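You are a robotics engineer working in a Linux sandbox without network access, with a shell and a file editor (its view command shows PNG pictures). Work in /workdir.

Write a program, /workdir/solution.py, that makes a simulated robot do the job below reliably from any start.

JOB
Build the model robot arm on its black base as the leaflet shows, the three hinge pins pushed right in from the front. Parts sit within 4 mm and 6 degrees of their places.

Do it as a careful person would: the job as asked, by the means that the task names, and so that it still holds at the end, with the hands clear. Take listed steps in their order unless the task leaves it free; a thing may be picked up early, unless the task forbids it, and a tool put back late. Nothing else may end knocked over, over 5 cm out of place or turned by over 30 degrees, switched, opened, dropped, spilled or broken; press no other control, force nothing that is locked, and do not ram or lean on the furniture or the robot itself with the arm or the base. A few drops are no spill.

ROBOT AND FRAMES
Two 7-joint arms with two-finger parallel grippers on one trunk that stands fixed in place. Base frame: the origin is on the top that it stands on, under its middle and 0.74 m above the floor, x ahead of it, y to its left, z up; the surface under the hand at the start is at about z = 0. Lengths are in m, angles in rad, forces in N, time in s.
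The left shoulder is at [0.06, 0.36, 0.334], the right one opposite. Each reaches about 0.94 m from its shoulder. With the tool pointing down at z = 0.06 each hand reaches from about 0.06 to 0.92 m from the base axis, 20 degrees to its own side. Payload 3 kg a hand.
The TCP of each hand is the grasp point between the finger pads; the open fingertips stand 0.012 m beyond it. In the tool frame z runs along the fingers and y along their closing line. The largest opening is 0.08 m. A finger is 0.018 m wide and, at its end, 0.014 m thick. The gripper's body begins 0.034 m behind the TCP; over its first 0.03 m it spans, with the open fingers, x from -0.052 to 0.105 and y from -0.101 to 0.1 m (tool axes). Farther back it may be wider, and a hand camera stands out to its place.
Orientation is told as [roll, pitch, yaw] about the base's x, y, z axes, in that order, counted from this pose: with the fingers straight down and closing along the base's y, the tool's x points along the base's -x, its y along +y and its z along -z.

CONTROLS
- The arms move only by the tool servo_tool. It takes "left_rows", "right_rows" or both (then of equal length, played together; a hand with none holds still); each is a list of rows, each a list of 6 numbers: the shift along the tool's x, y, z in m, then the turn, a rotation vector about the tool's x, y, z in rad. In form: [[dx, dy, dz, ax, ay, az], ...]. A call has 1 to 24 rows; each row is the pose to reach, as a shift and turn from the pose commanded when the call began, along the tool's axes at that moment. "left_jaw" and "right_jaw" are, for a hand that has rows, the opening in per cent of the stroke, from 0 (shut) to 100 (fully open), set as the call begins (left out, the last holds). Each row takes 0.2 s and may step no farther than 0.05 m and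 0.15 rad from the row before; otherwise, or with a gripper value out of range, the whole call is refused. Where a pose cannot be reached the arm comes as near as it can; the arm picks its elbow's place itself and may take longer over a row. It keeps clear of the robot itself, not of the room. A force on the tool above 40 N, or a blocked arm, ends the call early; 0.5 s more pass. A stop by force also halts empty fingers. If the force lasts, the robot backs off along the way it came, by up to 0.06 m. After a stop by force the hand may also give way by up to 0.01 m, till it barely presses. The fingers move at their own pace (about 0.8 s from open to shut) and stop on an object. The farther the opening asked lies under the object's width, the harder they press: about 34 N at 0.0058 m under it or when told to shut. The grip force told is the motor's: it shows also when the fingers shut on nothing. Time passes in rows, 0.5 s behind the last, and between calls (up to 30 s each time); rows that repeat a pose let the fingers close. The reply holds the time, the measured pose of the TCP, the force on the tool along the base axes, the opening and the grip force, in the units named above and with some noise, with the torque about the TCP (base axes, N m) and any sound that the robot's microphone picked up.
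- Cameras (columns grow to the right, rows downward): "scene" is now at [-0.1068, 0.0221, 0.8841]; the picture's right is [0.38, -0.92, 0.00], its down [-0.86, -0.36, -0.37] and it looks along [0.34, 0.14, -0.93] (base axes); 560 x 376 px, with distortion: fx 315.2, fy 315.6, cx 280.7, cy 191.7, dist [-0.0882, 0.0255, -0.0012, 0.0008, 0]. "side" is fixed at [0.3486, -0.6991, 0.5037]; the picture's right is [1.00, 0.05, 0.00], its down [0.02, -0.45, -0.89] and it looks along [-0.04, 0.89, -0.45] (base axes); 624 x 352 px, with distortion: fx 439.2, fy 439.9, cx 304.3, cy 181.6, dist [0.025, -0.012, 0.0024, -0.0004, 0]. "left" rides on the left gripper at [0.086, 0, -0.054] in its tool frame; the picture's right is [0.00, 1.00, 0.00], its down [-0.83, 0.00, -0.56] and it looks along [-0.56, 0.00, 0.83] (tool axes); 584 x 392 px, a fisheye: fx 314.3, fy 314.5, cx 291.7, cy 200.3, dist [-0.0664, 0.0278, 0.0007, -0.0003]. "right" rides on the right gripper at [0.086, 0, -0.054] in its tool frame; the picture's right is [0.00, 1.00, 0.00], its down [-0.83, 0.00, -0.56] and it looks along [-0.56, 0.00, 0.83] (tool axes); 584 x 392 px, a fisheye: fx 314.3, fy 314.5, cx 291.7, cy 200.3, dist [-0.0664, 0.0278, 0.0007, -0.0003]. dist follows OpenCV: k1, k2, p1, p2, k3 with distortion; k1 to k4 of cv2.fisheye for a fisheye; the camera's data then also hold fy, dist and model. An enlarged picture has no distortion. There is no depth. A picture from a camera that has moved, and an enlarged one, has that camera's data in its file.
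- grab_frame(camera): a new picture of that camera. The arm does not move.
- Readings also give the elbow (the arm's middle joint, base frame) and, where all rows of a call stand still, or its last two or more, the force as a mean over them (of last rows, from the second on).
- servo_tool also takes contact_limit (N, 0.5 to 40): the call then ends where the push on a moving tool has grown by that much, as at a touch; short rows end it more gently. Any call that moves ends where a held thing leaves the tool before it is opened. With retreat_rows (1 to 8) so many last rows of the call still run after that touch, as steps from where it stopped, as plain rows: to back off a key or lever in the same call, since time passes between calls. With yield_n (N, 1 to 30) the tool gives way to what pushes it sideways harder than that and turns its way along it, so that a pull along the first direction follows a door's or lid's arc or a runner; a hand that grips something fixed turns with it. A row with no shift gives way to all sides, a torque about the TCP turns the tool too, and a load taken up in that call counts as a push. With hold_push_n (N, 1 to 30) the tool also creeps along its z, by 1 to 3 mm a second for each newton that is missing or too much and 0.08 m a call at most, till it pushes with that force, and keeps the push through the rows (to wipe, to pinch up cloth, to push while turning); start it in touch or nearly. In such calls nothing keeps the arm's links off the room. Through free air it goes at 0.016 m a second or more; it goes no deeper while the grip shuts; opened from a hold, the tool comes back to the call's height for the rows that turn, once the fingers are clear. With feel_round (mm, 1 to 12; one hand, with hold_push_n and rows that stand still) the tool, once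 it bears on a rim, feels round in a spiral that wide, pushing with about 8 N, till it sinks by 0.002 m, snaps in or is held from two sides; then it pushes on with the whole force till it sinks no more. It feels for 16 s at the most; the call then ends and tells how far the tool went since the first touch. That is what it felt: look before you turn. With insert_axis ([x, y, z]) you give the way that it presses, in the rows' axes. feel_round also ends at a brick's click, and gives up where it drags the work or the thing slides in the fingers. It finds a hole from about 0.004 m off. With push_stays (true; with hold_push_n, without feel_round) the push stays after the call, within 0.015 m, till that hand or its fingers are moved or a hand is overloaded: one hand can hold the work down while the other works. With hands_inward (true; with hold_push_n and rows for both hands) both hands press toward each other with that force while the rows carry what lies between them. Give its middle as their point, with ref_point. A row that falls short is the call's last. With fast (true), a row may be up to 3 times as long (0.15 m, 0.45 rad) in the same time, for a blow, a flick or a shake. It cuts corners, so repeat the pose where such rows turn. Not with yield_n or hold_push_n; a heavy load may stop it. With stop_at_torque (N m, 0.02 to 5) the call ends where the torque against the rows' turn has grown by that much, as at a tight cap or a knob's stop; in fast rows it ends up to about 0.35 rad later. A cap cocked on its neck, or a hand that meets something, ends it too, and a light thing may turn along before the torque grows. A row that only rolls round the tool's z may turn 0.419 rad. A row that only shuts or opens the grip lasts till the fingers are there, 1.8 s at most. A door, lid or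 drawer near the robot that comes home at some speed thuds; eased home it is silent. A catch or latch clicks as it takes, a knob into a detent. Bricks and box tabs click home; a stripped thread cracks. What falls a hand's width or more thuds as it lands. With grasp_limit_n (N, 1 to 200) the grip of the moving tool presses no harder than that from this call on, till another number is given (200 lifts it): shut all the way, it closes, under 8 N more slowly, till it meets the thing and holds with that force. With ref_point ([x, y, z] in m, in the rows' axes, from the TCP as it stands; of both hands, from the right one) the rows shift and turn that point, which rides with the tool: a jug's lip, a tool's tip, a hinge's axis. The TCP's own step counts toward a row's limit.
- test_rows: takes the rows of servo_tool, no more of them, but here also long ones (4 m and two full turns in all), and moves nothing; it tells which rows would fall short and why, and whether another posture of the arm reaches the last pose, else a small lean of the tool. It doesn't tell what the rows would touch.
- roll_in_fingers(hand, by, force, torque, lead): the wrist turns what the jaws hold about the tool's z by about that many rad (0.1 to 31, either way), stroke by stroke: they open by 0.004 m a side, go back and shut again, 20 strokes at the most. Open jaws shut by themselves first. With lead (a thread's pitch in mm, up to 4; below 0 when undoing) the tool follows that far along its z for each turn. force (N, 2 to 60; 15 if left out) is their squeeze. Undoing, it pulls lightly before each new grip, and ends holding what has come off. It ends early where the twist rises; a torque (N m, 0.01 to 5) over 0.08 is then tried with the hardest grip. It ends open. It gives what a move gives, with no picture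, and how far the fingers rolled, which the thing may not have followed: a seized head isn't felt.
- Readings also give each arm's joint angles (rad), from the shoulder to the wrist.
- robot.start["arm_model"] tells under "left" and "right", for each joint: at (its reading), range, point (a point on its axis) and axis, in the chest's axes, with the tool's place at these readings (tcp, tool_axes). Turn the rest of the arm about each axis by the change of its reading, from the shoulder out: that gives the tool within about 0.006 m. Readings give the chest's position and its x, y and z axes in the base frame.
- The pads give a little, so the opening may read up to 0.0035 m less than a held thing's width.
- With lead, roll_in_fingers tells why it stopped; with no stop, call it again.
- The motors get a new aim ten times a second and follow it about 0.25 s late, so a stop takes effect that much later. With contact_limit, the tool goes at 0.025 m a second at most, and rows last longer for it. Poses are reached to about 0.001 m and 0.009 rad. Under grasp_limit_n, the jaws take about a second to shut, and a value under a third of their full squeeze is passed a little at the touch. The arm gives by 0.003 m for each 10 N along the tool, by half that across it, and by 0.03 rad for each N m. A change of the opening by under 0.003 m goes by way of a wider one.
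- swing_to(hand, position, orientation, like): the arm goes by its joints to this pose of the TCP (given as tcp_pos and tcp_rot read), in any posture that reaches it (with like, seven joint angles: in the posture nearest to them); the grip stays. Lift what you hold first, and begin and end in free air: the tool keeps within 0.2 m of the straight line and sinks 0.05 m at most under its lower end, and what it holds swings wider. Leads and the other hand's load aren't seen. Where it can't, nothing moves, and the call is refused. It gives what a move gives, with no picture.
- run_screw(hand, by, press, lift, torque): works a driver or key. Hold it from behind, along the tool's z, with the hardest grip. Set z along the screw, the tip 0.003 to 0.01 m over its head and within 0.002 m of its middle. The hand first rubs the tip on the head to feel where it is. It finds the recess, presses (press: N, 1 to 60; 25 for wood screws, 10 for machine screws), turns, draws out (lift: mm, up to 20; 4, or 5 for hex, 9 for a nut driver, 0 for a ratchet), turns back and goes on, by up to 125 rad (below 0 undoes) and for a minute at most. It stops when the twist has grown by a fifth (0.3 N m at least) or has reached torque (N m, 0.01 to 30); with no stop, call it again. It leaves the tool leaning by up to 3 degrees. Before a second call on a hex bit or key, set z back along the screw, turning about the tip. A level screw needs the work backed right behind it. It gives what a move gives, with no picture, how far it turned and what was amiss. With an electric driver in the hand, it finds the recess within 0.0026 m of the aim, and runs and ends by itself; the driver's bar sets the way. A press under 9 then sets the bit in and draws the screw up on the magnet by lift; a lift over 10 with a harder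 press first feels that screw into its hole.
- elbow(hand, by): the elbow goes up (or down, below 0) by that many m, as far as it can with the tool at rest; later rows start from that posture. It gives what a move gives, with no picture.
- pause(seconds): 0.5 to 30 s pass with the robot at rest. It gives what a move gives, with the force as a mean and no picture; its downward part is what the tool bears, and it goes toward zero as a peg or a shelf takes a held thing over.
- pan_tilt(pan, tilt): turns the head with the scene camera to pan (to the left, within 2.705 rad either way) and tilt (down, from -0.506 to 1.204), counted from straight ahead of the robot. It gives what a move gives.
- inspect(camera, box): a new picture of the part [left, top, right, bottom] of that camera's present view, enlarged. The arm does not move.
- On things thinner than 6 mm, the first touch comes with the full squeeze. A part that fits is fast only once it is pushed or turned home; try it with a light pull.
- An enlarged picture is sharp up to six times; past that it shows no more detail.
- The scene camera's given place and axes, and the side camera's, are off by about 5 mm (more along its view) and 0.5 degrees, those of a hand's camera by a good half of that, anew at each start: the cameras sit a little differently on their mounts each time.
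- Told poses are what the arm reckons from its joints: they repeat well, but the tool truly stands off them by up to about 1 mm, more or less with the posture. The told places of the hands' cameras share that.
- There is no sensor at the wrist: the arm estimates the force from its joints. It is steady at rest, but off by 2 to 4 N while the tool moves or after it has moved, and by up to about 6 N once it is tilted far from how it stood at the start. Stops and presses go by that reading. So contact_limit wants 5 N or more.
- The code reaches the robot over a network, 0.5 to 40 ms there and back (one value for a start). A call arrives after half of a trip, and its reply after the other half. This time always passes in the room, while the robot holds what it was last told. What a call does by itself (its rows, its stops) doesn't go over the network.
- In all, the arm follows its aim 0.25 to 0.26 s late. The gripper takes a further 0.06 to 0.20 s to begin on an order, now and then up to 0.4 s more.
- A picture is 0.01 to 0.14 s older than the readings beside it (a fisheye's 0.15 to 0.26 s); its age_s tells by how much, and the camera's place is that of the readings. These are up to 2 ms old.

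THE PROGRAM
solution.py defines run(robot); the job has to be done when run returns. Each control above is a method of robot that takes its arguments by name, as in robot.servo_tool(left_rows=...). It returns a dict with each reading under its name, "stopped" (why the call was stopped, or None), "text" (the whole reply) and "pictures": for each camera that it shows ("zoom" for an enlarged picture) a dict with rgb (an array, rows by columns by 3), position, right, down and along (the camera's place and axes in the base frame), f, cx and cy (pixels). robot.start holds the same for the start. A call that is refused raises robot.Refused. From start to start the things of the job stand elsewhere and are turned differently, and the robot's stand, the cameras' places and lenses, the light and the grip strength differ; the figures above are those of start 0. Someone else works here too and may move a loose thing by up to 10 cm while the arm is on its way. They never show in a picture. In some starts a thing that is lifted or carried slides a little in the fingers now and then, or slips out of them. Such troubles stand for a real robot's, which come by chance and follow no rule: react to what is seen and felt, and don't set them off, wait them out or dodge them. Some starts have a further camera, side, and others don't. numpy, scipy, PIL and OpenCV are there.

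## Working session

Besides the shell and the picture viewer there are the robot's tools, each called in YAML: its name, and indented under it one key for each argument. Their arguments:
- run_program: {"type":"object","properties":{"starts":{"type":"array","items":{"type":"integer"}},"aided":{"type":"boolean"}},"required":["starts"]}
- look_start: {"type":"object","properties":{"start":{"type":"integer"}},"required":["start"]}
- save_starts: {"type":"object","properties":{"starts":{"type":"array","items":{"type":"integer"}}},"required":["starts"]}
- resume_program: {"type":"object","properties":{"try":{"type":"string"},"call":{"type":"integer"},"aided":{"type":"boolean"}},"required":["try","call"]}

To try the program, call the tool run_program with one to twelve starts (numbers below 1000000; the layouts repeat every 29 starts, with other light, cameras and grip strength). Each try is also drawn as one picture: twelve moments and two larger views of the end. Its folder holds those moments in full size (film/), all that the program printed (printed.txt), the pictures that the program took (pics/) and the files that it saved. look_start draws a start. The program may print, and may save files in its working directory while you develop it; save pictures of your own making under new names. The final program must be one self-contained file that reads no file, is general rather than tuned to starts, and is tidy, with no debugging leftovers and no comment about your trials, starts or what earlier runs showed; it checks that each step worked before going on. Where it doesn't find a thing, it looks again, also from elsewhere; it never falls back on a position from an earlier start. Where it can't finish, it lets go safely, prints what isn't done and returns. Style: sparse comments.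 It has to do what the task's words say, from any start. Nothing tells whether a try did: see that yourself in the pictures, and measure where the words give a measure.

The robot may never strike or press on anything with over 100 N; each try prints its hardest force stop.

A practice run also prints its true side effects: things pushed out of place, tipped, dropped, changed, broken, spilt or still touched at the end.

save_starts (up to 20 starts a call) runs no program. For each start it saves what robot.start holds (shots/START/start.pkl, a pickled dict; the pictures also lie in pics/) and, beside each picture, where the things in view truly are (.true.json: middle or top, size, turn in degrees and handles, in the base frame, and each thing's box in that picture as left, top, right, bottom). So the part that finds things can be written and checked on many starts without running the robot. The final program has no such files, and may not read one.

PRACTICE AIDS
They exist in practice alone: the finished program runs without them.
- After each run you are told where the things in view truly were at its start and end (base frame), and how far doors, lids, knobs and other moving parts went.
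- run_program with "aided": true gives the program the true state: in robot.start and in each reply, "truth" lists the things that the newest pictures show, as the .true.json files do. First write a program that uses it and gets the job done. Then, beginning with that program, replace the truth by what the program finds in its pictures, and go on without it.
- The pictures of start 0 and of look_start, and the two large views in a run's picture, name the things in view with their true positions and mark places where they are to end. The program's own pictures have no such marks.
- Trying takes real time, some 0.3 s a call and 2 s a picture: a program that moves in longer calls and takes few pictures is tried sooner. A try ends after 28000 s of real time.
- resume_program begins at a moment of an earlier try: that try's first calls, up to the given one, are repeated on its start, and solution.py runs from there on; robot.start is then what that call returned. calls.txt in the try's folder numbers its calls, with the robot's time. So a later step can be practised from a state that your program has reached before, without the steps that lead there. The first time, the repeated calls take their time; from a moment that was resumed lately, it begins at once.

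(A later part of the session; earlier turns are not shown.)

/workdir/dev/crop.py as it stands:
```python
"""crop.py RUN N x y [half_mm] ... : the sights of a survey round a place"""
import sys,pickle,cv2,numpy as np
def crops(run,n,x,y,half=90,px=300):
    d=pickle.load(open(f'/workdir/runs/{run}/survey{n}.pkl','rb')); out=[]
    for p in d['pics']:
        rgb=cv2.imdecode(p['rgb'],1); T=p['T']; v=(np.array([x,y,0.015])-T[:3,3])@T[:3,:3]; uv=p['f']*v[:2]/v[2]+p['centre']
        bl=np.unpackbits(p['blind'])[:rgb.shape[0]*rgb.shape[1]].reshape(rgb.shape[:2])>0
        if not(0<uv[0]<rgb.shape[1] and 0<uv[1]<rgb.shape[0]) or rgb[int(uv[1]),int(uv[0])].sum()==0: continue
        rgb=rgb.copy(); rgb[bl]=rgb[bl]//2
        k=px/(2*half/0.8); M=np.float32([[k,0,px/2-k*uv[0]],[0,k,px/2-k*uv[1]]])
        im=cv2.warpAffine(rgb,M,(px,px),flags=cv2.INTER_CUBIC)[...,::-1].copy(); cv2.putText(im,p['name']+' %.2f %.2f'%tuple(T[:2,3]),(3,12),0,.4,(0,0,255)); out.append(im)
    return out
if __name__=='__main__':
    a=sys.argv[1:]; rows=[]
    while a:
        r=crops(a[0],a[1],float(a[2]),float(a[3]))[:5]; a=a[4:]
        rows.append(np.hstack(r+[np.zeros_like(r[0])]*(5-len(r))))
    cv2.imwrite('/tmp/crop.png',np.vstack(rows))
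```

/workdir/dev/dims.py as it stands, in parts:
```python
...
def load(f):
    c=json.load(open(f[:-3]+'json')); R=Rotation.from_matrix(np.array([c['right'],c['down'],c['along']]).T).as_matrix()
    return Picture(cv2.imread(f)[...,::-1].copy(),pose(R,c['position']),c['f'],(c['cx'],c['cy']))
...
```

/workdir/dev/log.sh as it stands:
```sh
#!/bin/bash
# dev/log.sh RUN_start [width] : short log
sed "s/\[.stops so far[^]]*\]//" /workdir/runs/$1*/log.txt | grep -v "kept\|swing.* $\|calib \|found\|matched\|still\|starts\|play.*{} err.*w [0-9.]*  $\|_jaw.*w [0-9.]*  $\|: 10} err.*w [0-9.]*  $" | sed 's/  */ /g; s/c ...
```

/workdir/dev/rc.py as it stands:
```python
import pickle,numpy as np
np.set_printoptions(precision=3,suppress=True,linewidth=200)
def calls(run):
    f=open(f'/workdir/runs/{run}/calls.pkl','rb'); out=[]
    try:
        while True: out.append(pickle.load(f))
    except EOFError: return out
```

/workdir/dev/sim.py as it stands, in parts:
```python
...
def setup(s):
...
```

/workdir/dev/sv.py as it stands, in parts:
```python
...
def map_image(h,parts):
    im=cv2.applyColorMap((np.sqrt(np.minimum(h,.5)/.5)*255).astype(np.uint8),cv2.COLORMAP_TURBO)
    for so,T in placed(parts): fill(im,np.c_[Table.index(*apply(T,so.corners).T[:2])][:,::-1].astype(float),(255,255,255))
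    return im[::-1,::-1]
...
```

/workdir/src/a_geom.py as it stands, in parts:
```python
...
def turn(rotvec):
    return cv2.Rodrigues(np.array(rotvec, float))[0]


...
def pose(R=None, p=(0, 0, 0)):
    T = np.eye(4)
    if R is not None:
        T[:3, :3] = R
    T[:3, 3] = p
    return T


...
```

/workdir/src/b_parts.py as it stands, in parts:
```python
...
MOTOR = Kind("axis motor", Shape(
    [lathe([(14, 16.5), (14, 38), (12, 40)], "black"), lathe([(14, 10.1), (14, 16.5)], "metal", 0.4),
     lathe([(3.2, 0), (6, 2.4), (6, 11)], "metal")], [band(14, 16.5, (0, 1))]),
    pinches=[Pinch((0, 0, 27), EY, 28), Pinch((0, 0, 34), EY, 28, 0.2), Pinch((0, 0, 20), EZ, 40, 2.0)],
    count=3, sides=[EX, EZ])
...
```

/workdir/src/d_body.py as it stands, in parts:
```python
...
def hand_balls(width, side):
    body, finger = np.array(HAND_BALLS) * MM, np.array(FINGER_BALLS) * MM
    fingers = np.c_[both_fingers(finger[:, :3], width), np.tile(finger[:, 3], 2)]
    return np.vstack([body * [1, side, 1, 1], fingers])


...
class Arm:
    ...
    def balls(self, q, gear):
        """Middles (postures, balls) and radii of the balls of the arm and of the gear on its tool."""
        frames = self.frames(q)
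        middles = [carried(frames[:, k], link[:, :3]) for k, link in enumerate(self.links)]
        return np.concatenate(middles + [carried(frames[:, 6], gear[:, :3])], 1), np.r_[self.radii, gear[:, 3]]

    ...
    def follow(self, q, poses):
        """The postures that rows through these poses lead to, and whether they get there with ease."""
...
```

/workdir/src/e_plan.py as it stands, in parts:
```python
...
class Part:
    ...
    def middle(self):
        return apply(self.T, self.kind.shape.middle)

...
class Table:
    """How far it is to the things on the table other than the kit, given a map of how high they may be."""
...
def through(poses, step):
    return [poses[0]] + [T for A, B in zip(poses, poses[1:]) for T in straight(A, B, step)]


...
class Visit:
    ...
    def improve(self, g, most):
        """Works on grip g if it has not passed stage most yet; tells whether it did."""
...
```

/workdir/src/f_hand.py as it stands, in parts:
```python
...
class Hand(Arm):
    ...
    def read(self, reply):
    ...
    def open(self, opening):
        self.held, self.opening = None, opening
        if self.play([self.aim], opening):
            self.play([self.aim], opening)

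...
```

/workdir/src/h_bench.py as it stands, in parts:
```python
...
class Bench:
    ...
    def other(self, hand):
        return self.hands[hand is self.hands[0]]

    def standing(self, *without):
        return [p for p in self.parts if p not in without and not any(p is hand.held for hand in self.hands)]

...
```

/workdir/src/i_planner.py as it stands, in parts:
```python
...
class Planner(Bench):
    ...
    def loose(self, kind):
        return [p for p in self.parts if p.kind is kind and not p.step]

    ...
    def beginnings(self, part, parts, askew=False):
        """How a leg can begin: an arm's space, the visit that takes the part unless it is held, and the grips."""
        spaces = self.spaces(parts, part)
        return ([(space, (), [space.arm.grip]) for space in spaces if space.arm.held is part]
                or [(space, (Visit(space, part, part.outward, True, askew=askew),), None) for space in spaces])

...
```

View /workdir/runs/035_start15/film.png

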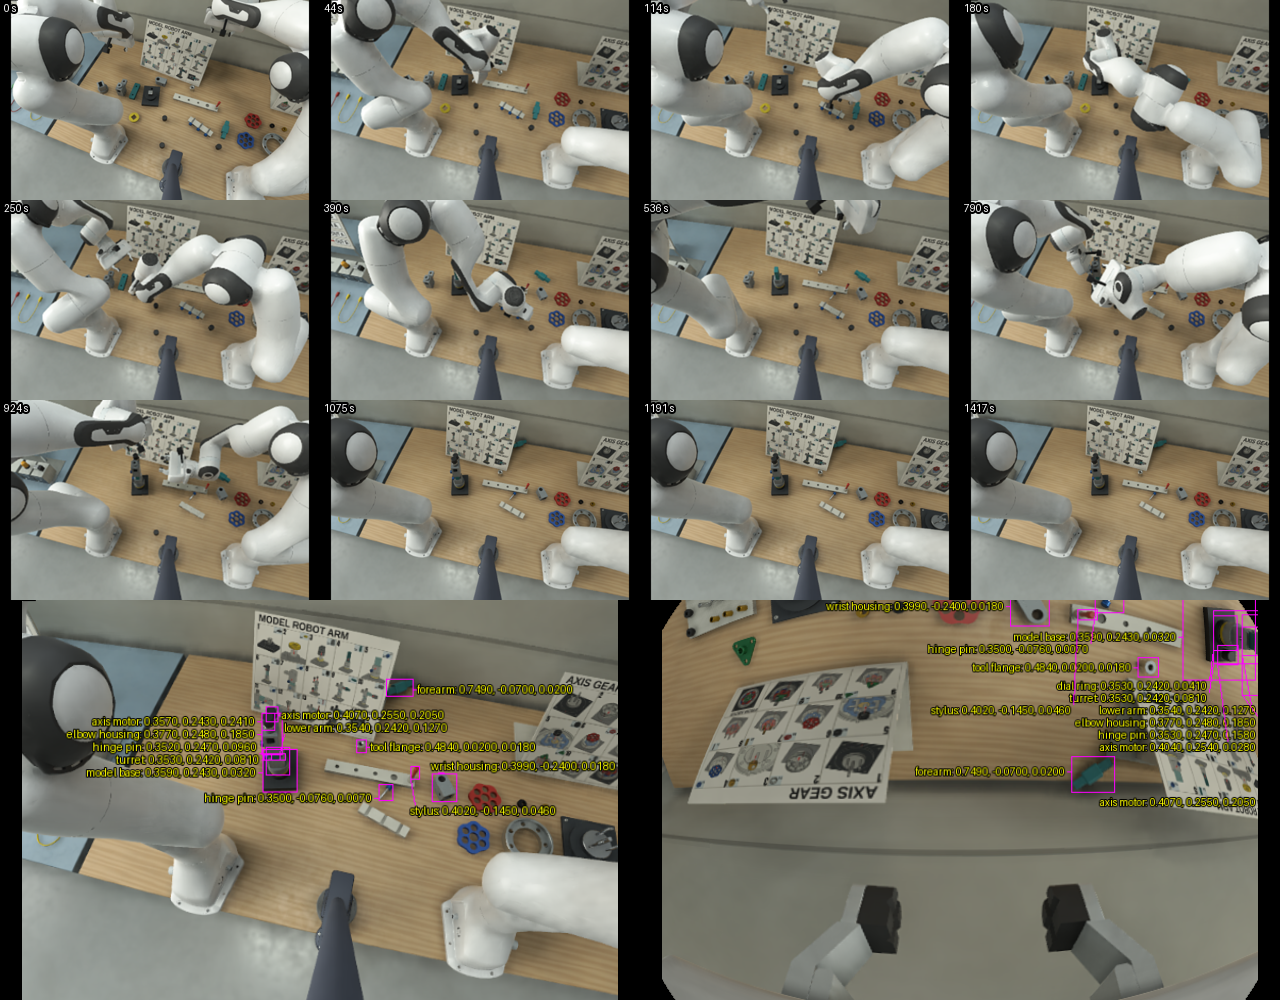

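```bash
cd /workdir; export OMP_NUM_THREADS=1 OPENBLAS_NUM_THREADS=1; sed -n 70,170p src/d_body.py; cat > /tmp/t11.py <<'EOF'
exec(open('/workdir/dev/sim.py').read())
exec(open('/workdir/dev/rc.py').read())
j=setup(11); C=calls('035_start11')
for i,(n,a,r) in enumerate(C):
    if n=='test_rows' and 'fall short' in r['text'] and i in (659,691,721,749,843):
        name='left' if 'left_rows' in a else 'right'; h=j.hands[name=='right']; o=j.other(h)
        rr=next(c[2] for c in C[i::-1] if isinstance(c[2],dict) and 'left_tcp_pos' in c[2]); h.read(rr); o.read(rr)
        rows=np.array(a[name+'_rows']); P=[h.T@pose(turn(x[3:]),x[:3]) for x in rows]
        tr,ok=h.follow(h.q[None],through([h.T,P[1]],.02)); q=tr[0,-1]
        pts,rad=h.balls(q[None],hand_balls(h.width,h.side)); pts=pts[0]
        R=j.hands[1]; fb=R.column
        d=np.linalg.norm(pts[:,None]-fb[:,:3],axis=2)-rad[:,None]-fb[:,3]; d[:(25 if h is R else 0)]=9
        k=np.argsort(d.ravel())[:4]
        print(i,name,P[1][:3,3],P[1][:3,2],P[1][:3,0],h.width,[(int(a)-len(h.radii),int(b),round(d[a,b]*1e3)) for a,b in zip(*np.unravel_index(k,d.shape))])
print(np.round(j.hands[1].column*1e3))
EOF
python /tmp/t11.py
```

```text
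def carried(poses, points):
    return points @ np.swapaxes(poses[..., :3, :3], -1, -2) + poses[..., None, :3, 3]


class Arm:
    """The kinematics of one arm; joint angles come in arrays of one posture a row."""

    def __init__(self, start, name):
        model = start["arm_model"][name]
        self.name, self.shunned = name, []
        self.low, self.high = np.array(model["range"]).T
        self.shoulder = np.array(model["point"][0]) + start["chest position"]
        self.side = np.sign(model["axis"][0][2])
        self.signs = np.where(np.arange(7) % 2, 1, self.side)
        self.links = [np.array(link) * MM * [1, self.side, 1, 1] for link in LINKS]
        self.radii = np.concatenate([link[:, 3] for link in self.links])
        self.owner = np.concatenate([[k] * len(link) for k, link in enumerate(self.links)])
        self.foot = np.array(FOOT) * MM + [*self.shoulder[:2], 0, 0]
        self.column = np.vstack([self.foot, [[*self.shoulder - h * EZ, 70 * MM] for h in (0, 0.055, 0.11, 0.17)]])

    def frames(self, q):
        q = np.atleast_2d(q) * self.signs
        R = [rz(q[:, 0])]
        for i in range(1, 7):
            R.append(R[-1] @ (ry if i % 2 else rz)(q[:, i]))
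        shoulder = np.broadcast_to(self.shoulder, (len(q), 3))
        elbow = shoulder + R[2] @ UPPER_ARM
        wrist = elbow + R[3] @ FORE_ARM
        T = np.zeros((len(q), 7, 4, 4))
        T[..., :3, :3], T[..., 3, 3] = np.stack(R, 1), 1
        T[..., :3, 3] = np.stack([shoulder] * 3 + [elbow, wrist, wrist, wrist + R[5] @ WRIST_TO_TCP], 1)
        return T

    def tool(self, q):
        return self.frames(q)[0, 6]

    def balls(self, q, gear):
        """Middles (postures, balls) and radii of the balls of the arm and of the gear on its tool."""
        frames = self.frames(q)
        middles = [carried(frames[:, k], link[:, :3]) for k, link in enumerate(self.links)]
        return np.concatenate(middles + [carried(frames[:, 6], gear[:, :3])], 1), np.r_[self.radii, gear[:, 3]]

    def filled(self, q, gear, margin=10 * MM):
        middles, radii = self.balls(q, gear)
        return np.vstack([np.c_[middles.reshape(-1, 3), np.tile(radii + margin, len(middles))], self.foot])

    def slack(self, q):
        return np.minimum(q - self.low, self.high - q).min(-1)

    def solve(self, poses, samples=48):
        """Postures that put the tool at the poses, for many angles of the last joint, and the pose each is for."""
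        poses = np.reshape(poses, (-1, 4, 4))
        index = np.repeat(np.arange(len(poses)), samples)
        q7 = np.tile(np.linspace(self.low[6] + 0.1, self.high[6] - 0.1, samples), len(poses)) * self.side
        R6 = poses[index, :3, :3] @ rz(-q7)
        reach = poses[index, :3, 3] - R6 @ WRIST_TO_TCP - self.shoulder
        a, b = norm(UPPER_ARM), norm(FORE_ARM)
        cos4 = (dot(reach, reach) - a * a - b * b) / (2 * a * b)
        q4 = (np.arccos(np.clip(cos4, -1, 1)) + np.arctan2(UPPER_ARM[0], UPPER_ARM[2])
              - np.arctan2(FORE_ARM[0], FORE_ARM[2]))
        in4, in6 = ry(-q4) @ UPPER_ARM + FORE_ARM, np.einsum("nji,nj->ni", R6, reach)
        sin5 = -in6[:, 1] / in4[:, 0]
        ok = (abs(cos4) < 0.985) & (abs(sin5) < 1)
        q7, R6, q4, in4, in6, q5 = q7[ok], R6[ok], q4[ok], in4[ok], in6[ok], np.arcsin(sin5[ok])
        found = []
        for q5 in (q5, np.copysign(np.pi, q5) - q5):
            q6 = np.arctan2(in4[:, 0] * np.cos(q5), in4[:, 2]) - np.arctan2(in6[:, 0], in6[:, 2])
            q6 = (q6 + 1.8) % (2 * np.pi) - 1.8
            R3 = R6 @ ry(-q6) @ rz(-q5) @ ry(-q4)
            for s in (1, -1):
                q1, q3 = np.arctan2(s * R3[:, 1, 2], s * R3[:, 0, 2]), np.arctan2(s * R3[:, 2, 1], -s * R3[:, 2, 0])
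                found.append(np.c_[q1, s * np.arccos(np.clip(R3[:, 2, 2], -1, 1)), q3, q4, q5, q6, q7] * self.signs)
        q = np.vstack(found)
        inside = self.slack(q) > 0.06
        return q[inside], np.tile(index[ok], 4)[inside]

    def jacobian(self, frames):
        axes = np.where((np.arange(7) % 2)[:, None], frames[..., :3, 1], frames[..., :3, 2]) * self.signs[:, None]
        return np.concatenate([np.cross(axes, frames[:, 6:, :3, 3] - frames[..., :3, 3]), axes], 2).swapaxes(1, 2)

    def follow(self, q, poses):
        """The postures that rows through these poses lead to, and whether they get there with ease."""
        q, trail, ok = np.atleast_2d(q), [], True
        for T in poses:
            before = q
            for _ in range(2):
                frames = self.frames(q)
                error = np.c_[T[:3, 3] - frames[:, 6, :3, 3], rotvec(T[:3, :3] @ frames[:, 6, :3, :3].swapaxes(1, 2))]
                J = self.jacobian(frames)
                q = q + (np.linalg.solve(J @ J.swapaxes(1, 2) + 1e-5 * np.eye(6), error[..., None]) * J).sum(1)
            ok = ok & (abs(error).max(1) < 0.006) & (abs(q - before).max(1) < 0.3) & (self.slack(q) > 0.05)
            trail.append(q)
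        return np.stack(trail, 1), ok

    def nimbleness(self, q):
        """Small near postures from which the tool cannot move every way."""
        J = self.jacobian(self.frames(q)) * np.array([1, 1, 1, 0.3, 0.3, 0.3])[:, None]
        return np.linalg.svd(J, compute_uv=False)[:, -1]
659 left [ 0.183 -0.326  0.03 ] [-0.489  0.119 -0.864] [ 0.836 -0.219 -0.503] 0.046 [(14, 12, 0), (1, 12, 15), (7, 12, 16), (0, 12, 17)]
691 left [ 0.183 -0.323  0.037] [-0.538 -0.552 -0.637] [-0.443 -0.458  0.771] 0.046 [(12, 12, 2), (18, 10, 19), (12, 16, 26), (18, 12, 27)]
721 right [ 0.183 -0.324  0.036] [-0.574 -0.586 -0.572] [-0.4   -0.409  0.82 ] 0.046 [(12, 12, 10), (18, 10, 19), (18, 12, 27), (18, 1, 28)]
749 left [ 0.183 -0.325  0.037] [-0.352 -0.364 -0.862] [ 0.6    0.62  -0.506] 0.046 [(14, 12, 0), (5, 12, 17), (21, 10, 19), (4, 12, 19)]
843 right [ 0.183 -0.325  0.036] [-0.538 -0.549 -0.64 ] [-0.447 -0.458  0.768] 0.046 [(12, 12, 2), (18, 10, 19), (12, 16, 25), (18, 12, 27)]
[[  60. -360.  105.   62.]
 [  60. -360.   50.   72.]
 [  10. -360.   75.   66.]
 [ -40. -360.   60.   62.]
 [  50. -298.   15.   34.]
 [  50. -422.   15.   34.]
 [  -5. -302.   15.   34.]
 [  -5. -418.   15.   34.]
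 [ -60. -310.   15.   34.]
 [ -60. -410.   15.   34.]
 [ 100. -330.   10.   36.]
 [ 100. -390.   10.   36.]
 [  72. -360.  111.   88.]
 [  60. -360.  334.   70.]
 [  60. -360.  279.   70.]
 [  60. -360.  224.   70.]
 [  60. -360.  164.   70.]]
```

```bash
cd /workdir; export OMP_NUM_THREADS=1 OPENBLAS_NUM_THREADS=1; for s in 7 8 11 15 18 19 20 21; do cp runs/035_start$s/map.pkl dev/map$s.pkl; done; cat > /tmp/t11.py <<'EOF'
exec(open('/workdir/dev/sim.py').read())
j=setup(11); H=pickle.load(open('/workdir/dev/map11.pkl','rb'))[0]
cv2.imwrite('/tmp/map.png',cv2.resize(map_image(H,j.parts),None,fx=2,fy=2,interpolation=0))
p=min(j.loose(MOTOR),key=lambda p:p.middle[1]); print(p.middle)
for parts,table in ((j.standing(),j.table),([],j.table),([],Table(np.zeros_like(H)))):
  j.table=table
  for space,(v,),_ in j.beginnings(p,parts,True):
    for st in range(3):
        for g in range(len(v.grips)):
            if np.isfinite(v.least[g]): 
                v.improve(g,st)
                while st==2 and np.isfinite(v.least[g]) and v.improve(g,2): pass
        print(len(parts),space.arm.name,st,[(round(float(np.degrees(np.arccos(-v.tools[g,0][2,2])))*np.sign(v.tools[g,0][2,0])),int(np.isfinite(v.costs[g]).sum()),round(float(v.least[g]),1)) for g in range(len(v.grips)) if np.isfinite(v.least[g]) and abs(v.grips[g].T[2,3]-.027)<.005 and v.grips[g].width<.03][::1 if st else 4][:16])
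EOF
python /tmp/t11.py | cut -c1-300
```

```text
[ 0.181 -0.326  0.02 ]
17 left 0 [(60, 6, 1.9), (40, 14, 0.7), (30, 21, 0.6), (20, 23, 0.5), (10, 20, 0.4)]
17 left 1 [(60, 2, 2.8)]
17 left 2 []
17 right 0 [(60, 6, 1.9), (40, 14, 0.7), (30, 21, 0.6), (20, 23, 0.5), (10, 20, 0.4)]
17 right 1 [(60, 2, 2.9)]
17 right 2 []
0 left 0 [(60, 7, 1.9), (40, 14, 0.7), (30, 21, 0.6), (20, 23, 0.5), (10, 20, 0.4)]
0 left 1 [(60, 2, 2.6)]
0 left 2 []
0 right 0 [(60, 7, 1.9), (40, 14, 0.7), (30, 21, 0.6), (20, 23, 0.5), (10, 20, 0.4)]
0 right 1 [(60, 2, 2.7)]
0 right 2 []
0 left 0 [(60, 24, 1.8), (40, 24, 0.7), (30, 24, 0.6), (20, 24, 0.5), (10, 24, 0.4)]
0 left 1 [(60, 5, 2.5)]
0 left 2 [(60, 2, 2.7)]
0 right 0 [(60, 24, 1.8), (40, 24, 0.7), (30, 24, 0.6), (20, 24, 0.5), (10, 24, 0.4)]
0 right 1 [(60, 7, 2.5)]
0 right 2 [(60, 1, 2.9)]
```

View /tmp/map.png

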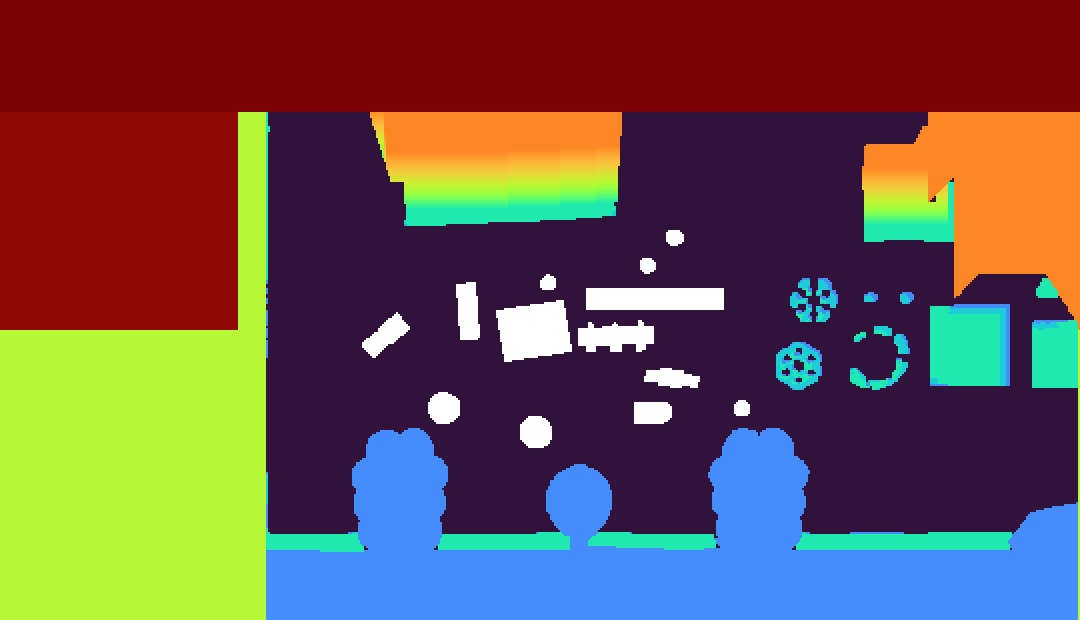

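```bash
cd /workdir; export OMP_NUM_THREADS=1 OPENBLAS_NUM_THREADS=1; bash dev/log.sh 035_start20 200 | grep -n -A14 "INJECT" | cut -c1-180; cat > /tmp/t10.py <<'EOF'
exec(open('/workdir/dev/rc.py').read())
C=calls('035_start20'); last=None
for i,(n,a,r) in enumerate(C):
    if isinstance(r,dict) and r.get('truth'):
        pins=[t['centre'] for t in r['truth'] if 'pin' in t['name'] and t['centre'][2]<.05]
        if pins and pins!=last: print(i,pins); last=pins
EOF
python /tmp/t10.py | cut -c1-200 | tail -n 12;  bash dev/log.sh 035_start20 200 | grep  "STEP\|survey\|found" | cut -c1-150 | head -30
```

```text
113: 65/12.1 INJECT drop hinge pin [ 0.2 -0.1 0.1 ]
114- 65/12.2 MISHAP dropped on purpose
115- 68/12.6 holder parts rack 0.913 [ 0.6 0.5 -0.9 -4.4 0.7 -1.2]
116- 69/12.7 holder pin rest 0.883 [-0.8 1.4 1.4 3.0 5.0 -4.8]
117- 73/14.0 gone stylus
118- 73/14.0 gone hinge pin
119- 85/14.7 propped hinge pin 400 [(0.81, 236, array([ 278., -173., 29.])), (0.51, 311, array([ 295., -159., 16.])), (0.72, 242, array([ 294., -179., -5.])), (0.61, 243, array([ 2
120- 85/14.7 survey 2 8 lacking []
121- 86/14.8 plan elbow pin 12.000 2.443 1
122- 89/14.9 plan wrist pin 12.000 inf 0
123- 92/14.9 STEP elbow pin | hinge pin left aside [-0.1 0.0 -0.9] [-0.4 -0.1 -0.8] skew 0.000 [0.4 0.4 0.0]
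124- 92/15.2 spot 1.000 63 [ 0.2 -0.2 1.4 15.8 18.6 3.4] wrong [ 1.8 0.1 -2.1]
125- 92/15.3 spot 1.000 54 [-0.1 0.0 -0.0 0.1 -0.1 -1.6] wrong [ 1.9 0. -2. ]
126- 93/15.5 align [(0.98, 61)] held [ 0.6 -0. 0.6 -1.5 -4.9 -0.8] host [] wrong [ 0.7 0.6 -2.7]
127- 93/15.6 play left 7 {'cl': 5} err [ 0.9 -0.0 4.3 -0.0 0.4 -1.5 ] F [-0.4 1.4 2. ] M [-0.32, -0.32, 0.1] w 0.007 TOUCH 6
366 [[0.28, -0.173, 0.029], [0.308, -0.24, 0.014], [0.313, -0.191, 0.008]]
375 [[0.28, -0.173, 0.029], [0.308, -0.24, 0.014]]
425 [[0.28, -0.173, 0.029], [0.308, -0.24, 0.014], [0.313, -0.191, 0.008]]
434 [[0.279, -0.174, 0.029], [0.308, -0.24, 0.014], [0.313, -0.191, 0.008]]
435 [[0.308, -0.24, 0.014], [0.313, -0.191, 0.008]]
436 [[0.308, -0.24, 0.014]]
442 [[0.461, 0.48, 0.033], [0.308, -0.24, 0.014]]
443 [[0.462, 0.48, 0.028], [0.308, -0.24, 0.014]]
444 [[0.461, 0.48, 0.028], [0.308, -0.24, 0.014]]
461 [[0.308, -0.24, 0.014]]
467 [[0.46, 0.479, 0.035], [0.308, -0.24, 0.014]]
468 [[0.46, 0.479, 0.028], [0.308, -0.24, 0.014]]
 19/2.3 survey 1 3 lacking []
 32/3.2 STEP dial ring | wrist housing left aside [-0.0 -0.1 -0.9] [ 0. -0.1 -0.9] skew 0.000 [ 0.5 -0.2 0.0]
 33/3.9 STEP dial ring | dial ring left fit [ 0. 0. -1.] [ 0. -0. -1.] skew 0.000 [0.3 0.1 0.0]
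 37/4.9 STEP turret | turret right fit [-0.5 0.0 -0.8] [-0.1 0.4 -0.8] skew 0.000 [0.3 0.1 0.0]
 44/7.1 STEP lower arm | lower arm left fit [-0.5 0.3 -0.7] [-0.7 -0.1 -0.6] skew 0.000 [0.3 0.1 0.1]
 48/8.3 STEP shoulder pin | hinge pin left fit [ 0.2 -0.0 -0.9] [ 0.1 0.7 -0.6] skew 0.000 [0.3 0.1 0.1 ]
 51/9.4 STEP elbow housing | elbow housing right fit [-0. -0. -1.] [-0. 0. -1.] skew 0.000 [0.3 0.1 0.1]
 64/11.6 STEP elbow pin | hinge pin left fit [ 0.4 -0.0 -0.9] [ 0.3 0.5 -0.7] skew 0.000 [0.3 0.1 0.1]
 85/14.7 survey 2 8 lacking []
 92/14.9 STEP elbow pin | hinge pin left aside [-0.1 0.0 -0.9] [-0.4 -0.1 -0.8] skew 0.000 [0.4 0.4 0.0]
 97/15.8 STEP elbow pin | hinge pin left aside [-0.0 -0.0 -1. ] [-0.0 -0.0 -1. ] skew 0.000 [0.4 0.4 0.0]
123/16.7 STEP elbow pin | hinge pin left fit [ 0.0 -0. -1. ] [-0.1 0.9 -0. ] skew 0.000 [0.3 0.1 0.1]
129/18.4 STEP base motor | axis motor right fit [-0.5 -0.0 -0.8] [ 0.1 -0.5 -0.8] skew 0.000 [0.2 0.1 0.0]
136/19.6 STEP shelf motor | axis motor right fit [-0. -0. -1.] [-0. -0. -1.] skew 0.000 [0.2 0.1 0.2]
139/20.6 STEP top motor | axis motor right fit [-0.0 -0.0 -1. ] [-0. -0.1 -0.9] skew 0.000 [0.3 0.1 0.2]
142/21.6 STEP forearm | forearm left fit [-0.0 0.3 -0.9] [-0.0 0.3 -0.9] skew 0.000 [0.3 0.0 0.2 ]
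146/22.9 STEP wrist housing | wrist housing left fit [-0. -0.0 -1. ] [-0. 0.0 -1. ] skew 0.000 [0.3 0.0 0.2 ]
181/28.0 survey 3 8 lacking ['hinge pin']
200/30.7 survey 4 8 lacking ['hinge pin']
219/33.2 survey 5 8 lacking ['hinge pin']
237/35.4 survey 6 8 lacking ['hinge pin']
255/37.8 survey 7 8 lacking ['hinge pin']
273/40.3 survey 8 8 lacking ['hinge pin']
293/42.9 survey 9 8 lacking ['hinge pin']
```

```bash
cd /workdir; export OMP_NUM_THREADS=1 OPENBLAS_NUM_THREADS=1; grep -n "14\.[0-9] \|22\.9\|2[3-6]\.[0-9] " runs/035_start20/log.txt | grep "found\|propped\|still hinge\|gone\|spot\|MISHAP\|plan" | cut -c1-420 | head -30; python dev/crop.py 035_start20 2 0.3 -0.19 035_start20 3 0.3 -0.2; python - <<'EOF'
exec(open('/workdir/dev/rc.py').read())
C=calls('035_start20'); last=None
for i,(n,a,r) in enumerate(C):
    if isinstance(r,dict) and r.get('truth') and i>468:
        pins=[t['centre'] for t in r['truth'] if 'pin' in t['name']]
        if len(pins)==3 and pins!=last: print(i,pins); last=pins
EOF
```

```text
426: 73/14.0   gone stylus
427: 73/14.0    still hinge pin 68 87 0.486
428: 73/14.0   gone hinge pin
430: 74/14.0   found hinge pin right 0 0.921 [ 0.31 -0.24  0.01] -92.621
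437: 75/14.6    still hinge pin 70 84 0.701
438: 77/14.6   found stylus scene 0 0.893 [ 0.43 -0.3   0.04] -93.127
439: 85/14.7   propped hinge pin 400 [(0.81, 236, array([ 278., -173.,   29.])), (0.51, 311, array([ 295., -159.,   16.])), (0.72, 242, array([ 294., -179.,   -5.])), (0.61, 243, array([ 297., -164.,    2.])), (0.33, 353, array([ 275., -424.,   14.])), (0.35, 358, array([ 295., -402.,    9.])), (0.32, 347, array([ 254., -424.,   10.])), (0.41, 277, array([ 309., -183.,   22.])), (0.27, 364, array([ 299., -445.,   31.
441: 86/14.8   plan elbow pin 12.000 2.443 1
442: 89/14.9   plan wrist pin 12.000 inf 0
732:146/22.9   plan wrist housing 12.000 -0.063 1
739:147/23.2   spot 0.998 271 [-0.38  0.21  0.09  4.05  0.6   0.09] wrong [ 1.5 -0.6  1. ]
742:147/23.2   spot 0.994 273 [ 0.28  0.1  -0.02  1.15  0.89  0.36] wrong [ 1.2 -0.7  1. ]
787:155/25.3   plan wrist pin 12.000 inf 0
788:157/25.3   plan wrist pin 4.000 inf 0
789:158/25.3   plan wrist pin -4.000 inf 0
790:160/25.4   plan wrist pin -10.000 inf 0
791:160/25.4 MISHAP no way to fit the wrist pin
806:166/26.1    still hinge pin 74 79 0.531
807:166/26.1   gone hinge pin
```

View /tmp/crop.png

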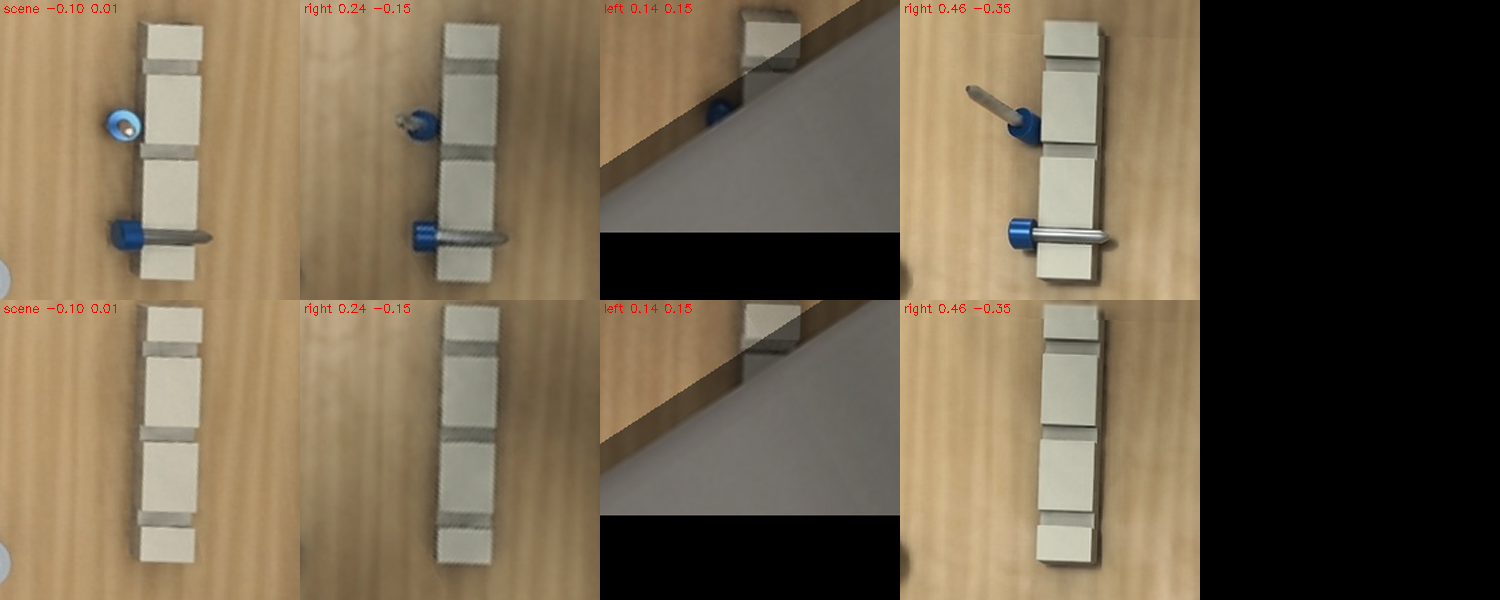

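```bash
cd /workdir; export OMP_NUM_THREADS=1 OPENBLAS_NUM_THREADS=1; sed -n 443,510p runs/035_start20/log.txt | grep -v "kept\|starts" | sed "s/\[.stops so far[^]]*\]//; s/  */ /g" | cut -c1-190;  python - <<'EOF'
exec(open('/workdir/dev/rc.py').read())
C=calls('035_start20'); last=None
for i,(n,a,r) in enumerate(C):
    if isinstance(r,dict) and r.get('truth') and i>460:
        pins=[(t['centre'],t.get('tilt')) for t in r['truth'] if 'hinge pin' in t['name'] and t['centre'][2]<.05 and t['centre'][1]>0]
        if pins and pins!=last: print(i,pins); last=pins
EOF
python dev/crop.py 035_start20 3 0.46 0.48 035_start20 1 0.46 0.48
```

```text
 92/14.9 STEP elbow pin | hinge pin left aside [-0.12 0.05 -0.99] [-0.48 -0.13 -0.87] skew 0.000 [0.46 0.48 0.03]
 92/15.1 play left 1 {'left_jaw': 32.5} err [-0.46 0.27 -0.52 -3.32 3.71 -1.26] F [-0.81 0.34 1.39] M [0.18, -0.27, 0.03] w 0.026 
 92/15.1 swing left t 524.400 dq [-0. 0. 0. 0. 0. 0. -0.] err [ 0.25 -0.05 0.21 -1.57 -2.52 1.6 ] 
 92/15.1 swing left t 526.200 dq [ 0.01 0. -0.01 -0. -0. 0. 0. ] err [ 0.22 -0.13 -0.13 6.26 1.19 0.21] 
 92/15.2 swing left t 528.000 dq [-0.01 0. 0.01 0. -0.01 0. 0.01] err [-0.26 0.14 0.28 1.46 -1.79 3.28] 
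 92/15.2 spot 1.000 63 [ 0.29 -0.24 1.43 15.88 18.64 3.46] wrong [ 1.8 0.1 -2.1]
 92/15.2 play left 5 {} err [-0.05 -0.39 0.27 -1.16 1.33 1.1 ] F [0. 2.1 0.2] M [-0.25, -0.25, -0.16] w 0.026 
 92/15.3 spot 1.000 54 [-0.14 0.07 -0.08 0.12 -0.18 -1.68] wrong [ 1.9 0. -2. ]
 92/15.3 play left 2 {} err [ 0.2 -0.34 -0.05 -1.63 0.58 -0.22] F [0.1 1.8 0. ] M [-0.36, -0.3, -0.1] w 0.026 
 92/15.3 play left 13 {'contact_limit': 10} err [ 0.63 -0.2 -0.27 -1.63 0.57 0.78] F [-0.2 1.7 0.8] M [-0.36, -0.2, 0.07] w 0.026 
 92/15.3 play left 1 {'left_jaw': 0.0} err [ 0.53 -0.2 -0.27 -1.63 0.57 0.78] F [-0.21 1.61 0.6 ] M [-0.34, -0.21, 0.0] w 0.007 
 92/15.4 play left 9 {} err [-0.55 0.38 -0.55 -1.63 0.58 -0.22] F [ 0.8 1.7 -1.1] M [-0.17, -0.25, -0.11] w 0.007 
 92/15.4 swing left t 541.600 dq [-0.03 -0. 0.02 0. 0.01 -0. -0. ] err [-0.17 0.4 0.11 -1.73 -3.3 2.18] 
 92/15.5 swing left t 543.400 dq [ 0.01 -0. -0.01 0. 0. -0. -0. ] err [-0.28 -0.51 0.34 -1.26 -1.99 1.2 ] 
 93/15.5 align [(0.98, 61)] held [ 0.66 -0. 0.67 -1.57 -4.96 -0.89] host [] wrong [ 0.7 0.6 -2.7]
 93/15.6 play left 2 {} err [-0.26 -0.46 0.1 0.48 -1.48 -1.5 ] F [-1.3 1.5 1.8] M [-0.14, -0.49, 0.02] w 0.007 
 93/15.6 play left 3 {} err [ 0.34 -0.26 -0.2 -0.29 1.42 -1.5 ] F [-1.2 1.3 1.7] M [-0.35, -0.44, 0.1] w 0.007 
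 93/15.6 play left 7 {'contact_limit': 5} err [ 0.94 -0.06 4.3 -0.04 0.45 -1.5 ] F [-0.4 1.4 2. ] M [-0.32, -0.32, 0.13] w 0.007 stopped in row 6 (left hand): the force on the tool changed b
 93/15.6 play left 3 {'contact_limit': 5} err [ 0.24 -0.36 4.2 -0.04 0.45 -1.5 ] F [-0.2 1.6 1.9] M [-0.32, -0.25, 0.06] w 0.007 stopped in row 3 (left hand): the force on the tool changed b
 93/15.7 play left 3 {'contact_limit': 5} err [ 0.34 -0.36 4.2 -0.04 0.45 -1.5 ] F [0.1 1.1 1.9] M [-0.21, -0.17, -0.03] w 0.007 stopped in row 3 (left hand): the force on the tool changed b
 93/15.7 play left 1 {'left_jaw': 32.5} err [ 0. -0. -0. -0. 0. 0.] F [0.1 1.13 1.33] M [-0.19, -0.18, -0.03] w 0.026 
 93/15.7 play left 8 {} err [-0.74 -0.18 -0.15 -0. 0. 0. ] F [-0.8 0.7 -0.3] M [-0.24, -0.33, -0.13] w 0.026 
 93/15.7 spot 1.000 66 [ 0.35 -0.27 -0.07 -0.27 0.98 -4.78] wrong [0.6 0.3 0.1]
 95/15.8 plan wrist pin 12.000 inf 0
 97/15.8 STEP elbow pin | hinge pin left aside [-0.08 -0.04 -1. ] [-0.08 -0.04 -1. ] skew 0.000 [0.46 0.48 0.03]
 97/15.8 play left 1 {'left_jaw': 32.5} err [-0.74 -0.08 -0.25 -0. 0. 0. ] F [-0.74 0.83 -0.27] M [-0.25, -0.3, -0.05] w 0.026 
 97/15.8 swing left t 561.000 dq [-0.01 0. 0.01 -0. 0. 0. -0.01] err [ 0.17 0.15 0.54 -1.57 1.85 -1.48] 
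 97/15.9 swing left t 563.500 dq [ 0.08 0. -0.07 -0. 0.03 0. -0.01] err [ 0.06 -0. -0.61 -3.32 1.26 4.67] 
 97/15.9 spot 0.983 174 [-0.15 0.23 0.99 -1.69 4.05 28.7 ] wrong [ 0.8 0. -0.9]
 97/15.9 play left 5 {} err [ 0.38 0.2 0.17 0.1 -1.81 -0.21] F [-0.6 1.1 1.5] M [-0.31, -0.32, 0.07] w 0.026 
 97/16.0 spot 0.977 172 [ 0.1 -0.46 0.49 -0.22 0.73 10.13] wrong [ 0.7 0.5 -1.4]
 97/16.0 play left 2 {} err [ 0.17 0.6 0.08 -0.62 2.75 1.47] F [0.2 0.9 0.4] M [-0.16, -0.29, -0.02] w 0.026 
 97/16.0 play left 13 {'contact_limit': 10} err [-0.05 0.16 0.21 -0.62 2.75 1.47] F [0. 0.6 0.6] M [-0.24, -0.29, 0.03] w 0.026 
 97/16.0 play left 1 {'left_jaw': 0.0} err [-0.15 0.06 -0.18 -0.62 2.75 1.47] F [0.25 0.73 0.44] M [-0.25, -0.3, 0.09] w 0.007 
 97/16.1 play left 8 {} err [ 0.07 -0.4 0.02 -0.62 2.75 1.47] F [ 0.5 2.1 -1.9] M [-0.41, -0.16, -0.25] w 0.007 
 97/16.1 swing left t 575.400 dq [-0. 0. 0. -0. 0. 0.01 0. ] err [-0.03 -0.11 0.03 -2.37 4.1 3.4 ] 
 98/16.1 align [(0.95, 67)] held [-1.35 0.14 0.89 -0.71 12.45 -0.1 ] host [] wrong [ 0. -0.5 -0.2]
 98/16.2 play left 2 {} err [ 0.25 0.47 -0.06 3.11 2.02 -0.39] F [-1.1 0. -0.4] M [-0.11, -0.29, 0.05] w 0.007 
 98/16.2 play left 3 {} err [-0.15 -0.42 -0.46 3.11 2.03 1.61] F [0. 0.9 0. ] M [-0.21, -0.25, 0.11] w 0.007 
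 98/16.2 play left 7 {'contact_limit': 5} err [ 0.35 -0.43 2.13 3.11 2.03 1.61] F [0.7 0.8 0.5] M [-0.03, -0.19, -0.02] w 0.007 stopped in row 7 (left hand): the force on the tool changed by
 98/16.2 play left 1 {'left_jaw': 32.5} err [ 0. -0.1 -0.1 -0. 0. 0. ] F [0.55 0.81 0.16] M [-0.02, -0.19, -0.04] w 0.026 
 98/16.3 play left 8 {} err [-0.57 0.16 0.51 -0.86 -0.5 0.07] F [-0.3 0. -0.8] M [-0.31, -0.22, -0.15] w 0.026 
 98/16.3 spot 0.996 173 [ -0.89 -0.42 1.06 -1.23 4.63 -14.86] wrong [ 0.9 -0.6 -1.1]
100/16.3 plan wrist pin 12.000 inf 0
106/16.4 plan wrist pin 4.000 inf 0
112/16.5 plan wrist pin -4.000 inf 0
118/16.6 plan wrist pin -10.000 inf 0
122/16.7 plan stylus 12.000 -0.575 1
123/16.7 plan elbow pin 12.000 1.731 1
123/16.7 STEP elbow pin | hinge pin left fit [ 0.09 -0. -1. ] [-0.11 0.99 -0. ] skew 0.000 [0.3 0.11 0.16]
123/17.0 play left 1 {'left_jaw': 45.00000000000001} err [-0.57 0.26 0.21 -0. 0. 0. ] F [-0.15 0.45 -0.44] M [-0.2, -0.23, -0.07] w 0.036 
123/17.0 swing left t 612.600 dq [-0.01 -0. 0. 0. 0. -0. 0. ] err [ 0.07 -0.25 0.54 -2.33 -3.45 0.89] 
123/17.1 swing left t 614.300 dq [-0.05 0. 0.06 -0. -0.01 0.01 0.01] err [-0.36 -0.28 -0.1 3.38 1.29 0.22] 
123/17.1 swing left t 616.100 dq [-0.01 0. 0.01 -0. -0.01 0. 0. ] err [-0.31 -0.1 -0.04 2.07 1.67 -1.67] 
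123/17.1 spot 0.981 140 [ 1.67 -0.8 -0.14 0.04 -0.29 14.97] wrong [0.7 0.5 0.2]
123/17.1 play left 5 {} err [ 0.22 0.07 0.06 0.08 4.06 -0.81] F [ 0. 0.9 -0.4] M [-0.14, -0.21, 0.07] w 0.036 
123/17.2 spot 0.991 166 [ 0.45 -0.07 -0.06 0.06 1.16 -0.63] wrong [0.2 0.6 0.2]
467 [([0.46, 0.479, 0.035], 179)]
468 [([0.46, 0.479, 0.028], 179)]
```

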